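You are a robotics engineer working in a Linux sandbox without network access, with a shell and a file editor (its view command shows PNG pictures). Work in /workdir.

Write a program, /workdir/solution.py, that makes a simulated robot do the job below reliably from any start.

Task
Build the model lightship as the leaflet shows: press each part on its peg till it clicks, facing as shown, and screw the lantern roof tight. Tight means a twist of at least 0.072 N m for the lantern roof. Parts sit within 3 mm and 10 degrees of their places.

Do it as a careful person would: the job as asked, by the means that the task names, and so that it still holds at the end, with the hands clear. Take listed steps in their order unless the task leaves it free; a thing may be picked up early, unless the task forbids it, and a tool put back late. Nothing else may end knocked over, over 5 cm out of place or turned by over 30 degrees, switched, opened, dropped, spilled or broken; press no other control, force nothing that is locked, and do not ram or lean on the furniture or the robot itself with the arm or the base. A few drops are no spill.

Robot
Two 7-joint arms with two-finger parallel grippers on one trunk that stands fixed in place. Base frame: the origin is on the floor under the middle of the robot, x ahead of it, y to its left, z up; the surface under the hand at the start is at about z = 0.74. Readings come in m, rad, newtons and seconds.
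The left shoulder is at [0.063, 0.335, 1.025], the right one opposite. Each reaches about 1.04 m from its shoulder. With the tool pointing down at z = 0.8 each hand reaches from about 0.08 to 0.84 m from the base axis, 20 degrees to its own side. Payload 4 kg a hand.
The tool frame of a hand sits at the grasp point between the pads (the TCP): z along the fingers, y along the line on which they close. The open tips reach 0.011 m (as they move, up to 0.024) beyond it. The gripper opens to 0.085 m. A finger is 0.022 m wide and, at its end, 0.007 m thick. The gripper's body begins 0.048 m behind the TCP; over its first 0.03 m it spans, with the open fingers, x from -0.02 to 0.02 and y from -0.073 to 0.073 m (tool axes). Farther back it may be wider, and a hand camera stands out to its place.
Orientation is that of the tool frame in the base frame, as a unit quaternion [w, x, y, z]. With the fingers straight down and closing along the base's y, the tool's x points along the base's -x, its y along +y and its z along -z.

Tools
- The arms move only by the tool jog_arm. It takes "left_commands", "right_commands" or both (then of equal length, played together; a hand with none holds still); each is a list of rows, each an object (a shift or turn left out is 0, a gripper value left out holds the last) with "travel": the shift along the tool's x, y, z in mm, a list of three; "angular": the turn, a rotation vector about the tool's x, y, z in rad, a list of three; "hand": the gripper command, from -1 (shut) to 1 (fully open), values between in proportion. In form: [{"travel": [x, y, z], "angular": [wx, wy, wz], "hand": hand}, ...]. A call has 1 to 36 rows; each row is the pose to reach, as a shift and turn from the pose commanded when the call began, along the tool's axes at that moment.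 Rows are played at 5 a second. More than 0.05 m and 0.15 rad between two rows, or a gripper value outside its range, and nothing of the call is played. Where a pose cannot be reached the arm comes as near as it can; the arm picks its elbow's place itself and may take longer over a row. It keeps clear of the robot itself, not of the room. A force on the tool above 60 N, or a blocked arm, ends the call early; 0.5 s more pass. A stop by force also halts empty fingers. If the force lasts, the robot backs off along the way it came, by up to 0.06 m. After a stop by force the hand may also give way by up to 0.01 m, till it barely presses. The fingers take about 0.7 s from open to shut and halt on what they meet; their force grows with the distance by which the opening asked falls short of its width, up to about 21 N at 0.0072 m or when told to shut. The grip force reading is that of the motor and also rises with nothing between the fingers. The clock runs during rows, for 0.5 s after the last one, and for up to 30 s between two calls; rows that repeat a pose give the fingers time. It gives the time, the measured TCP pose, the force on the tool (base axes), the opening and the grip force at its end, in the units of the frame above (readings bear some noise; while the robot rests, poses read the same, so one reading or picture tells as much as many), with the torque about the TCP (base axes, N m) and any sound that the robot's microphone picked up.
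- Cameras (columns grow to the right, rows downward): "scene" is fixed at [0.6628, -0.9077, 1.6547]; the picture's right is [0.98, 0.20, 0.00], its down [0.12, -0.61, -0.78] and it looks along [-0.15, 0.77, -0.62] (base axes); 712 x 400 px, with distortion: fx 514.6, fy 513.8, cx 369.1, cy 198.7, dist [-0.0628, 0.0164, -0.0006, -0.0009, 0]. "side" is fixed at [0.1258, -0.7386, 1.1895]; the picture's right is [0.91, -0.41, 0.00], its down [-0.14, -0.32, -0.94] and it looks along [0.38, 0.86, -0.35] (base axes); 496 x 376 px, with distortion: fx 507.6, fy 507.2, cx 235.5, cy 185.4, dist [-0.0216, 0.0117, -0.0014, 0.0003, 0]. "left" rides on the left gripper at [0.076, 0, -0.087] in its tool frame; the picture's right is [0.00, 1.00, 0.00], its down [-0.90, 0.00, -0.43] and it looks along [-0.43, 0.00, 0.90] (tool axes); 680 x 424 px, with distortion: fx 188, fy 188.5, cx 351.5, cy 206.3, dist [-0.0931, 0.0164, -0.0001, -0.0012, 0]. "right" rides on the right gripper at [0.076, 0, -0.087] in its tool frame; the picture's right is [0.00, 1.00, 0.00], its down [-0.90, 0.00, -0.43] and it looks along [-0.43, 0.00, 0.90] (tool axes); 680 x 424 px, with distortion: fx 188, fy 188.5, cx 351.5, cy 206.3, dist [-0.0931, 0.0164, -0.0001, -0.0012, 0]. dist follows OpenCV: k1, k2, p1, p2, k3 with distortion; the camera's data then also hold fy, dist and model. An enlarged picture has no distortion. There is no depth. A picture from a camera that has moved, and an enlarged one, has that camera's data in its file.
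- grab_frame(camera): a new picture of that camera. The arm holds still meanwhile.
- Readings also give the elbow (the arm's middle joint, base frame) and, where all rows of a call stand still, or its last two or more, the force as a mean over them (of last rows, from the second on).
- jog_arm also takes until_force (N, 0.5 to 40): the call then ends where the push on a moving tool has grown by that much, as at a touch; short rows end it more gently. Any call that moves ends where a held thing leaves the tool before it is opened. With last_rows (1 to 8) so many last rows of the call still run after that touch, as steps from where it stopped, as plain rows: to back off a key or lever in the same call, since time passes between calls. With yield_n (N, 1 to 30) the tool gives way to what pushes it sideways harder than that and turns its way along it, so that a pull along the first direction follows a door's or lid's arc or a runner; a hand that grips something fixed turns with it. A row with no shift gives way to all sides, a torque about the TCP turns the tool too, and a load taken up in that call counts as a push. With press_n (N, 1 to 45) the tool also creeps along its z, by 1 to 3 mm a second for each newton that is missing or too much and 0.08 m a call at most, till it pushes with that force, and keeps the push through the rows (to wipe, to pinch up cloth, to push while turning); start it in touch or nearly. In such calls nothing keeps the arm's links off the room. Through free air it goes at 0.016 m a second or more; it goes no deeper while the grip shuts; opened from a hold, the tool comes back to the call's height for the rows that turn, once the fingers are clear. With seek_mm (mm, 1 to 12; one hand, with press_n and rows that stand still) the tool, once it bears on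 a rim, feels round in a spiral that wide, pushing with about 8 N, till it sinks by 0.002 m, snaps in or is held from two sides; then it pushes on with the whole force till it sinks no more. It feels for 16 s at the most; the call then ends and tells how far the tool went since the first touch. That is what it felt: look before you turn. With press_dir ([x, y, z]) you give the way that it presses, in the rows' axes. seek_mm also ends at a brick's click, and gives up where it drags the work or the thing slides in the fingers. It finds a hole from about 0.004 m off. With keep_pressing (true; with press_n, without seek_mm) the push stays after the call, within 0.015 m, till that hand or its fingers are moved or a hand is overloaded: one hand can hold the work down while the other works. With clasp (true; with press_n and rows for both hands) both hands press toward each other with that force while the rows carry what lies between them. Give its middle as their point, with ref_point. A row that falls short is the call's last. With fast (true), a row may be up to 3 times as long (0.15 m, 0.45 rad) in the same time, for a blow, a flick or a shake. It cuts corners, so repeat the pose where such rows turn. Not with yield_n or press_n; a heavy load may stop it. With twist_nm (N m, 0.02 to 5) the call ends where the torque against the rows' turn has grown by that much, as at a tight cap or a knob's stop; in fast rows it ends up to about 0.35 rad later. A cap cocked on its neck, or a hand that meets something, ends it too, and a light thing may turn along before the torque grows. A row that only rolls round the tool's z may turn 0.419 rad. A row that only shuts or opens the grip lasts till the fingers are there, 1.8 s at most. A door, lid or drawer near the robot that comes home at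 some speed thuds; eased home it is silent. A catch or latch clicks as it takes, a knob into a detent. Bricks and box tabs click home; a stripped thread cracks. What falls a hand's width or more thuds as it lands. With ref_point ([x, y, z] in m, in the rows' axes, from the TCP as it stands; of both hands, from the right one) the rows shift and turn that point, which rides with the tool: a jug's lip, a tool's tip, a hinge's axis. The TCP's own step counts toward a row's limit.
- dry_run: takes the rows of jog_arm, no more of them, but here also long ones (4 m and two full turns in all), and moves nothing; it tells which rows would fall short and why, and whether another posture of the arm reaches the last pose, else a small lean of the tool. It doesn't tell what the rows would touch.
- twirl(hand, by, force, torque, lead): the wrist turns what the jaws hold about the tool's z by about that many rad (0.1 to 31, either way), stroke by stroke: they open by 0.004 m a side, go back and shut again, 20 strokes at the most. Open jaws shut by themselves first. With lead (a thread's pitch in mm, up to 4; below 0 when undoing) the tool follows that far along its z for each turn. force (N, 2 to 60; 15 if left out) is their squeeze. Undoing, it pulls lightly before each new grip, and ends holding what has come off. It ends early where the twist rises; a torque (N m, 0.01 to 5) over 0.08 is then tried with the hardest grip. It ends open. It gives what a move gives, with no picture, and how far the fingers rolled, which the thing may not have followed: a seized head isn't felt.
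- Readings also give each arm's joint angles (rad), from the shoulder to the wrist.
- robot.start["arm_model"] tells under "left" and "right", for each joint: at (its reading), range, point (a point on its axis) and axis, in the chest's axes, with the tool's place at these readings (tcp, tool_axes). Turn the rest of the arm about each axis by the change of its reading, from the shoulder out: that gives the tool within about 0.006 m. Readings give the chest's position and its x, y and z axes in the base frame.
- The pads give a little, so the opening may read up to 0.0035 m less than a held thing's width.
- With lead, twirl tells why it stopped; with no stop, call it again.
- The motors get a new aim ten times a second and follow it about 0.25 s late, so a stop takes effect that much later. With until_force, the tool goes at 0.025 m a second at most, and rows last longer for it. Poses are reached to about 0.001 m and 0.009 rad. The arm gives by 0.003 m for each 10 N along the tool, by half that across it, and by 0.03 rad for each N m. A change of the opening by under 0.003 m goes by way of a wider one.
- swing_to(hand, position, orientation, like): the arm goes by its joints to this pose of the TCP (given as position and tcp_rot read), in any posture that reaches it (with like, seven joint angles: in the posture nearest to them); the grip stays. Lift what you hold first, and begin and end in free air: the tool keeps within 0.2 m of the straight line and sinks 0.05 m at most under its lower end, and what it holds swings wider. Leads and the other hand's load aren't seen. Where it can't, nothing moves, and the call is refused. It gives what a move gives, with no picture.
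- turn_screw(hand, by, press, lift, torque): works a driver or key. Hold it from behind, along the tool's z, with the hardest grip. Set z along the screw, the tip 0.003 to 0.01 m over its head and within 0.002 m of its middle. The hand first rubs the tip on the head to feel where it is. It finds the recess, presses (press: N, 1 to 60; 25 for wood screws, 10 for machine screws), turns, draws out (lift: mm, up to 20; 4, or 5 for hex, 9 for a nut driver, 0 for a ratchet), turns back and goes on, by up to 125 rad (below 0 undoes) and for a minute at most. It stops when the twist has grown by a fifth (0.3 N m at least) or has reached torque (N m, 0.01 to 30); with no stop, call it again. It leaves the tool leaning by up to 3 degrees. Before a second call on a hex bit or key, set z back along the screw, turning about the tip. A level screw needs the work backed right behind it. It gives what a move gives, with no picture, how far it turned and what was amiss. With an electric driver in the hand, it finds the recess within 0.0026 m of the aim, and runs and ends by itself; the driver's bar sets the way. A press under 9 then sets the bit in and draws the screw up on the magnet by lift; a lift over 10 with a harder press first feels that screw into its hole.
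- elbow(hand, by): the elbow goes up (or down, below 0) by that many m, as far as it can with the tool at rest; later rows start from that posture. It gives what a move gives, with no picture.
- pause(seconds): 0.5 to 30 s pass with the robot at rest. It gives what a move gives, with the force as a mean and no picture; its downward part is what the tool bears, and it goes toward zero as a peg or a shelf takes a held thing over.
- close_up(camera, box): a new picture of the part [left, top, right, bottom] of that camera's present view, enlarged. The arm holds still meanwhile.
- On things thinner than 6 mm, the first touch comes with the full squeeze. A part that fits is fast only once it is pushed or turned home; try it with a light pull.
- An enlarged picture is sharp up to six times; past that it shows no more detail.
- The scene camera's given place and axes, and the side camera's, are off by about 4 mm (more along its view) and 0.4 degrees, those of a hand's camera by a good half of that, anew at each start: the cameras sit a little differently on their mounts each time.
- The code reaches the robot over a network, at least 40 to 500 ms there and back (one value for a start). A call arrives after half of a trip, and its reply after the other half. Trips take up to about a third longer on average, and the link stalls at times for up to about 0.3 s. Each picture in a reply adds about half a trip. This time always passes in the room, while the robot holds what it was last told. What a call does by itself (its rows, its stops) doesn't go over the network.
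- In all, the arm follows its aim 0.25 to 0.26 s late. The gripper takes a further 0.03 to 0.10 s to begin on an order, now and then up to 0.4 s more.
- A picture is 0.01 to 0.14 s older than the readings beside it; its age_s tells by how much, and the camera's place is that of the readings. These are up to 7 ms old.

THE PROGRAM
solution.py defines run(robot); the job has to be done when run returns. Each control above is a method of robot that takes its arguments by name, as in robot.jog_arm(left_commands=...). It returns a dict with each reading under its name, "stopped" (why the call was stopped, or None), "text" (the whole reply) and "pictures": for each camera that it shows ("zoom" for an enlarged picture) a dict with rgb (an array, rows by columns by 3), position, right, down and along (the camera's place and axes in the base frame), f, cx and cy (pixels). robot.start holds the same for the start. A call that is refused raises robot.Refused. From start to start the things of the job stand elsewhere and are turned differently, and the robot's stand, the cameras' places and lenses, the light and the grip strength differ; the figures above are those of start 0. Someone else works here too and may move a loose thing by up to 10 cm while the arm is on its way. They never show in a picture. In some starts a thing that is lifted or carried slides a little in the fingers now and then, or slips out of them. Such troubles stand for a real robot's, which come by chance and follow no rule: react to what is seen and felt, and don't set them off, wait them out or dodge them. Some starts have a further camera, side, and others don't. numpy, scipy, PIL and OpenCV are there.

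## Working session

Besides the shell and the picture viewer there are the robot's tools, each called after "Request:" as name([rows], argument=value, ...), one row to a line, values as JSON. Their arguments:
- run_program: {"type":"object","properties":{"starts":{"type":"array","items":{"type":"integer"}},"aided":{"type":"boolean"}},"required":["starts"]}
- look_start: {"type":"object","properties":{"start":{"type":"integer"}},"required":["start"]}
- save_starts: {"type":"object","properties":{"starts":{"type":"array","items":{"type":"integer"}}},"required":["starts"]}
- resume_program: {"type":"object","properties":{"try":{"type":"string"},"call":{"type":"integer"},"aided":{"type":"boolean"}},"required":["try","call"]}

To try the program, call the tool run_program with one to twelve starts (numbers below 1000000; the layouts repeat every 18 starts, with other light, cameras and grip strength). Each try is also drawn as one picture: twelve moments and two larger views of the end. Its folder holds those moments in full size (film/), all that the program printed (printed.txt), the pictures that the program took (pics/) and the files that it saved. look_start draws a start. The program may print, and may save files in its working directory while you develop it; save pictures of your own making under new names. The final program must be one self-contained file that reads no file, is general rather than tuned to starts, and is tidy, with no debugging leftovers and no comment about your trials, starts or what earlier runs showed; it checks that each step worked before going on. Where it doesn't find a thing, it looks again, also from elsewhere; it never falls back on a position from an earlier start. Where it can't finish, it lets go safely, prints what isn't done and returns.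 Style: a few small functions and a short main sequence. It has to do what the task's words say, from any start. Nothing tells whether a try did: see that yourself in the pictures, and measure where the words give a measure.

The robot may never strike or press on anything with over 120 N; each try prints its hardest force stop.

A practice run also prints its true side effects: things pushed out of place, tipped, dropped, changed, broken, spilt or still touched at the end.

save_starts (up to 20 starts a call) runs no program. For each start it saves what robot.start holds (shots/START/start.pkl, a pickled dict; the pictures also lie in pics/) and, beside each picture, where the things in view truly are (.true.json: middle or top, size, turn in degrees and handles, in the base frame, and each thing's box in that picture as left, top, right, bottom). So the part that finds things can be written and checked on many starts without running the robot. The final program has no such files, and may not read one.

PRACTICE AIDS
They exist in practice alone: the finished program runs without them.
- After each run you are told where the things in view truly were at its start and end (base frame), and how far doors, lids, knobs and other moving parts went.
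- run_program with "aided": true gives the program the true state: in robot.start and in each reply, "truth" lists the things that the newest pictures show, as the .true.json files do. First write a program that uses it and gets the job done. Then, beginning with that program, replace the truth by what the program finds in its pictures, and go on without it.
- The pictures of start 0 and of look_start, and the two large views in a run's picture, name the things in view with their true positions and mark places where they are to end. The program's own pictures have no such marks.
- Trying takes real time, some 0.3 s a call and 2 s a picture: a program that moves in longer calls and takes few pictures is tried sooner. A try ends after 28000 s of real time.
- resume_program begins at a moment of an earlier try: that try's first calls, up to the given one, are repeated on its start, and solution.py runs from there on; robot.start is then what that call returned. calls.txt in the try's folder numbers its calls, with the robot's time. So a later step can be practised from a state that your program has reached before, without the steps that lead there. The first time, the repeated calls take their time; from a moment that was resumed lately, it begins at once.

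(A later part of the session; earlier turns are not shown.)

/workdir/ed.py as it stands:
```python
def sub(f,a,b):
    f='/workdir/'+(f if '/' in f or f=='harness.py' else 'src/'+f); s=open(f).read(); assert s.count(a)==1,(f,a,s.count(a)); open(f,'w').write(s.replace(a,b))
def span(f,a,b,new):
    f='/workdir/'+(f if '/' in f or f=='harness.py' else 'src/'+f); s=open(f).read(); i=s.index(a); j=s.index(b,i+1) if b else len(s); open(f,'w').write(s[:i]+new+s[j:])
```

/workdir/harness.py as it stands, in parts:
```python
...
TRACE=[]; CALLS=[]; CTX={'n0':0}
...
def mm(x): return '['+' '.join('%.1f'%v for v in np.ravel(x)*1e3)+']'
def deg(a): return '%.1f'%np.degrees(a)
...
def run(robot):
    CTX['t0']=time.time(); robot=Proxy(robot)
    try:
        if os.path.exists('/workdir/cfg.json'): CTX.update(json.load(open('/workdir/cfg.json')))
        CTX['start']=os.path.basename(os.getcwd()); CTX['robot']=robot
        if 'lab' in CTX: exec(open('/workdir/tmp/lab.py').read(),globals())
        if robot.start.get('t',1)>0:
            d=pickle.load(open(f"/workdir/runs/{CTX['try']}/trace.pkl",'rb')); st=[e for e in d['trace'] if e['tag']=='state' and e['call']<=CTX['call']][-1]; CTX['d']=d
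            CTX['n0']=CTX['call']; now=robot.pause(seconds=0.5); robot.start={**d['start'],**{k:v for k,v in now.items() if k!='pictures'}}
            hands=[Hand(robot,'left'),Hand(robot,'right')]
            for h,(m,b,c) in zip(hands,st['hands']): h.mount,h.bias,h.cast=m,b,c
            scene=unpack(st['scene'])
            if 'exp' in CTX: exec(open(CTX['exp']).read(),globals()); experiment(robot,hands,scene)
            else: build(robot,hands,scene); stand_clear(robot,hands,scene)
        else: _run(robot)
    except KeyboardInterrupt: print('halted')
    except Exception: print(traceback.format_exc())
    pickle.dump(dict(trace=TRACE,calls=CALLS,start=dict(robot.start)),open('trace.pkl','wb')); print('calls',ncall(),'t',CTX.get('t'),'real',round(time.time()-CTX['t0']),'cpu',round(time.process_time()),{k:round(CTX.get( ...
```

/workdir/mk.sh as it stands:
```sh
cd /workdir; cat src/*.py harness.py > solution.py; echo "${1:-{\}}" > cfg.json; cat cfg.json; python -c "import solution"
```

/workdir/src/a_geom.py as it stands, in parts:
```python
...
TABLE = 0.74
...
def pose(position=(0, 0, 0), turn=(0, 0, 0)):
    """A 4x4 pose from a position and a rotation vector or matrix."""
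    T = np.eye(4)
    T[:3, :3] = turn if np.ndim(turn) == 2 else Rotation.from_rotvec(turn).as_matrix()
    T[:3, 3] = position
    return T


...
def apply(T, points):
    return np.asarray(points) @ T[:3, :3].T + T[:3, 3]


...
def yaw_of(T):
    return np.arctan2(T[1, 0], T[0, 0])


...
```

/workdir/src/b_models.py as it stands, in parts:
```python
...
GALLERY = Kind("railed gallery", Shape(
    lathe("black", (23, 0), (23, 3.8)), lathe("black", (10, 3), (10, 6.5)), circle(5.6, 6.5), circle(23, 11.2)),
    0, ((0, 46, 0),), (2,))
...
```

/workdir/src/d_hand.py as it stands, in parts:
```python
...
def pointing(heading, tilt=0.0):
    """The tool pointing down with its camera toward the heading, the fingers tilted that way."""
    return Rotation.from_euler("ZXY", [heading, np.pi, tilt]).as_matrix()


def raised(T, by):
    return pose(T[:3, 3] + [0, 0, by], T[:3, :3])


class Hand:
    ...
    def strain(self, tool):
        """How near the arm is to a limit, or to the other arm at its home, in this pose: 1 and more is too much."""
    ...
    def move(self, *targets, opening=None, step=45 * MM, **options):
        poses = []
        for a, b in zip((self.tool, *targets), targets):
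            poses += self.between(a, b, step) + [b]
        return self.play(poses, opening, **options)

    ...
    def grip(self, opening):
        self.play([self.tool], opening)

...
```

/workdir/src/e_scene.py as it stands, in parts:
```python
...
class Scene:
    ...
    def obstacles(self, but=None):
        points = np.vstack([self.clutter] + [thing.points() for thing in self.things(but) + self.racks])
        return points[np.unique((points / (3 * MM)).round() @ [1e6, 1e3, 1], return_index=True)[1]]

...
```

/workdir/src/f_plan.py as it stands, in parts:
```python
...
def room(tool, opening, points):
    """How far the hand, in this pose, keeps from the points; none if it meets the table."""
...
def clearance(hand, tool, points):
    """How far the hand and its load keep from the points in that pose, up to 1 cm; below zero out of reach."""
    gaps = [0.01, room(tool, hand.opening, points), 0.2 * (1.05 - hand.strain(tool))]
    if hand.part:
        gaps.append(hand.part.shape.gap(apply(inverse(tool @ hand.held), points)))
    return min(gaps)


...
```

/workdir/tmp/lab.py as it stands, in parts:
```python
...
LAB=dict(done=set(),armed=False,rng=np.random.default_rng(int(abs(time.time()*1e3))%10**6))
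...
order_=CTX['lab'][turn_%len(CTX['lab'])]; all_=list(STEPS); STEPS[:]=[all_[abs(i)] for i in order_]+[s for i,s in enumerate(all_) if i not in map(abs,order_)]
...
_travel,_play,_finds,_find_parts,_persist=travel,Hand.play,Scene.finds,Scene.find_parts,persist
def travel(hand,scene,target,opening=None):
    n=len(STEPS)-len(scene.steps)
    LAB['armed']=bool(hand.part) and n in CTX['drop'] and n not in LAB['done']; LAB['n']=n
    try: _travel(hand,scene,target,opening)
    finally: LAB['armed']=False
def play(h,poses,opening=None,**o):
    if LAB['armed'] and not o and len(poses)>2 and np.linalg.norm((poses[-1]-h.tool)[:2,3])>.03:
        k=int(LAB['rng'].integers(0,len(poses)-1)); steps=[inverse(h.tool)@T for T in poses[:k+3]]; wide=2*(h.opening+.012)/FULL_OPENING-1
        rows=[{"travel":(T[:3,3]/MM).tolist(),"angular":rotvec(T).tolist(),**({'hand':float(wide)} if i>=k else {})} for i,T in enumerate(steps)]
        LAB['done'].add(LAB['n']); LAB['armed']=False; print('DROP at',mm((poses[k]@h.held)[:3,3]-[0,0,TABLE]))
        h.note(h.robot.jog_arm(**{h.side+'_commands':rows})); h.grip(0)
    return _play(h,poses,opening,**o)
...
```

Request:
resume_program(try="027_start33", call=256, aided=true)

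```text
start 33: the program ran to its end; ended at 676 s after 112 calls; force stops 0; side effects: none; picture: runs/030_start33/film.png
truly, at the start (base frame, m): lightship hull middle [0.557, 0.115, 0.771], turned -91.0 degrees; railed gallery middle [0.393, -0.108, 0.746], turned -84.0 degrees; beacon lens middle [0.374, 0.182, 0.749], turned -117.0 degrees; lantern sleeve middle [0.321, -0.094, 0.753], turned 51.0 degrees; deckhouse middle [0.705, 0.419, 0.755], turned 116.0 degrees; windlass middle [0.338, 0.348, 0.75], turned 66.0 degrees; lifeboat middle [0.409, 0.246, 0.747], turned 67.0 degrees; lifeboat middle [0.601, 0.419, 0.747], turned -150.0 degrees; ventilator middle [0.459, 0.044, 0.757], turned -178.0 degrees; ventilator middle [0.452, 0.002, 0.757], turned -23.0 degrees; wheelhouse middle [0.301, 0.155, 0.751], turned 146.0 degrees; ship funnel middle [0.439, 0.194, 0.761], turned -177.0 degrees; fog horn middle [0.453, 0.348, 0.757], turned -35.0 degrees; light tower middle [0.358, 0.419, 0.793], turned -108.0 degrees; lantern roof middle [0.399, -0.045, 0.752], turned -81.0 degrees; mast middle [0.493, -0.19, 0.8], turned -90.0 degrees
truly, at the end (base frame, m): lightship hull middle [0.557, 0.115, 0.771], turned -91.0 degrees; railed gallery middle [0.563, 0.093, 0.804], turned -107.0 degrees; beacon lens middle [0.374, 0.182, 0.749], turned -117.0 degrees; lantern sleeve middle [0.321, -0.094, 0.753], turned 51.0 degrees; deckhouse middle [0.705, 0.419, 0.755], turned 116.0 degrees; windlass middle [0.338, 0.348, 0.75], turned 66.0 degrees; lifeboat middle [0.409, 0.246, 0.747], turned 67.0 degrees; lifeboat middle [0.601, 0.419, 0.747], turned -150.0 degrees; ventilator middle [0.459, 0.044, 0.757], turned -178.0 degrees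; ventilator middle [0.452, 0.002, 0.757], turned -23.0 degrees; wheelhouse middle [0.301, 0.155, 0.751], turned 146.0 degrees; ship funnel middle [0.439, 0.194, 0.761], turned -177.0 degrees; fog horn middle [0.453, 0.348, 0.757], turned -35.0 degrees; light tower middle [0.646, 0.054, 0.752], turned -28.0 degrees; lantern roof middle [0.399, -0.045, 0.752], turned -81.0 degrees; mast middle [0.461, -0.02, 0.753], turned -81.0 degrees
ORDER [15, 9, -10, -16, -2, -3]
== 2 railed gallery call 257 t 452.6 real 131
   pre 
the railed gallery is not where it was
   located 0.46
   finds 0.35 ('mast', 1) [478.8 -16.7 740.0] 0.29 ('mast', 0) [478.9 -17.1 740.0] 0.19 ('mast', 2) [474.6 -17.8 740.0]
   TRUE [('[415.0 -97.0 746.0]', 0)]
   finds 0.31 windlass [336.2 351.3 740.0] 0.17 ('windlass', 0) [335.9 350.4 740.0] 0.10 ('windlass', 1) [337.8 344.6 740.0]
   finds 0.20 lantern sleeve [319.9 -93.8 740.0] 0.13 ('lantern sleeve', 0) [320.3 -95.0 740.0]
   scene ship [556.2 114.4] -90.3 wall 0.526 missing [] fallen [(('mast', 1), '[478.8 -16.7 740.0]')] t 553.2 real 322
== 2 railed gallery call 302 t 553.2 real 322 right final cost 1.1 tilt 0.0 w [46.0 60.0] head 60.0 44.7 at [413.8 -97.9]
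   pre 11.8 7.6(way 0) d [0.7 -1.1] -0.0 vs true [-0.5 -2.0 -0.4]
   grip [46.1] off [-0.1 -0.2 0.8] F [0.0, 0.9, 0.7]
   load d [-0.0 0.3 -0.0] [0.0 -0.2 0.0] like 0.50 open [46.1] vs true [0.3 -1.9 -0.4]
   load d [0.1 -0.1 -0.0] [0.1 -0.8 -0.0] like 0.49 open [46.1] vs true [0.2 -1.7 -1.0]
   ship d [0.4 -2.1] like 0.39 peg [0.1 -0.0 -0.0] sup 0.14
   above (0, 0) [0.9 -0.2 38.3] F [0.1, -0.7, -0.3]  
   push 6 [-0.2 0.3 31.6] F [-0.5, 0.0, -0.2] free 
   above (0, 0) [-0.1 -0.0 8.0] F [-0.6, 0.2, -1.1]  
   push 6 [0.4 -0.3 -0.9] F [-0.4, -0.6, -0.6] free 
   after like 0.02 dz [-8.4] 0.03 vs true [-6.5 -4.6 61.6] TILT 23
the railed gallery is not on its seat
   located 0.48
   finds 0.37 ('mast', 1) [478.7 -16.4 740.0] 0.28 ('mast', 0) [478.5 -16.1 740.0] 0.17 ('mast', 2) [478.7 -16.2 740.0]
   TRUE [('[563.0 93.0 804.0]', 23)]
   finds 0.31 windlass [336.1 350.9 740.0] 0.17 ('windlass', 0) [335.6 349.7 740.0] 0.11 ('windlass', 1) [340.3 351.2 740.0] 0.07 ('windlass', 1) [329.7 356.4 740.0]
   finds 0.21 lantern sleeve [319.6 -94.1 740.0] 0.10 ('lantern sleeve', 0) [320.1 -93.9 740.0]
   scene ship [555.6 114.4] -90.2 wall 0.526 missing ['railed gallery'] fallen [(('mast', 1), '[478.7 -16.4 740.0]')] t 675.9 real 552
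== 2 railed gallery call 368 t 675.9 real 552
no railed gallery is in sight and in reach
LOST railed gallery
not mounted: mast, ventilator, ventilator, windlass, deckhouse, lifeboat, lifeboat, fog horn, funnel, wheelhouse, beacon lens, lantern sleeve, lantern roof, buoy
calls 368 t 675.9 real 553 cpu 369 {'jog_arm': 122, 'close_up': 52, 'pause': 5, 'twirl': 0, 'swing_to': 9, 'elbow': 0} max elbow y 0.357
```

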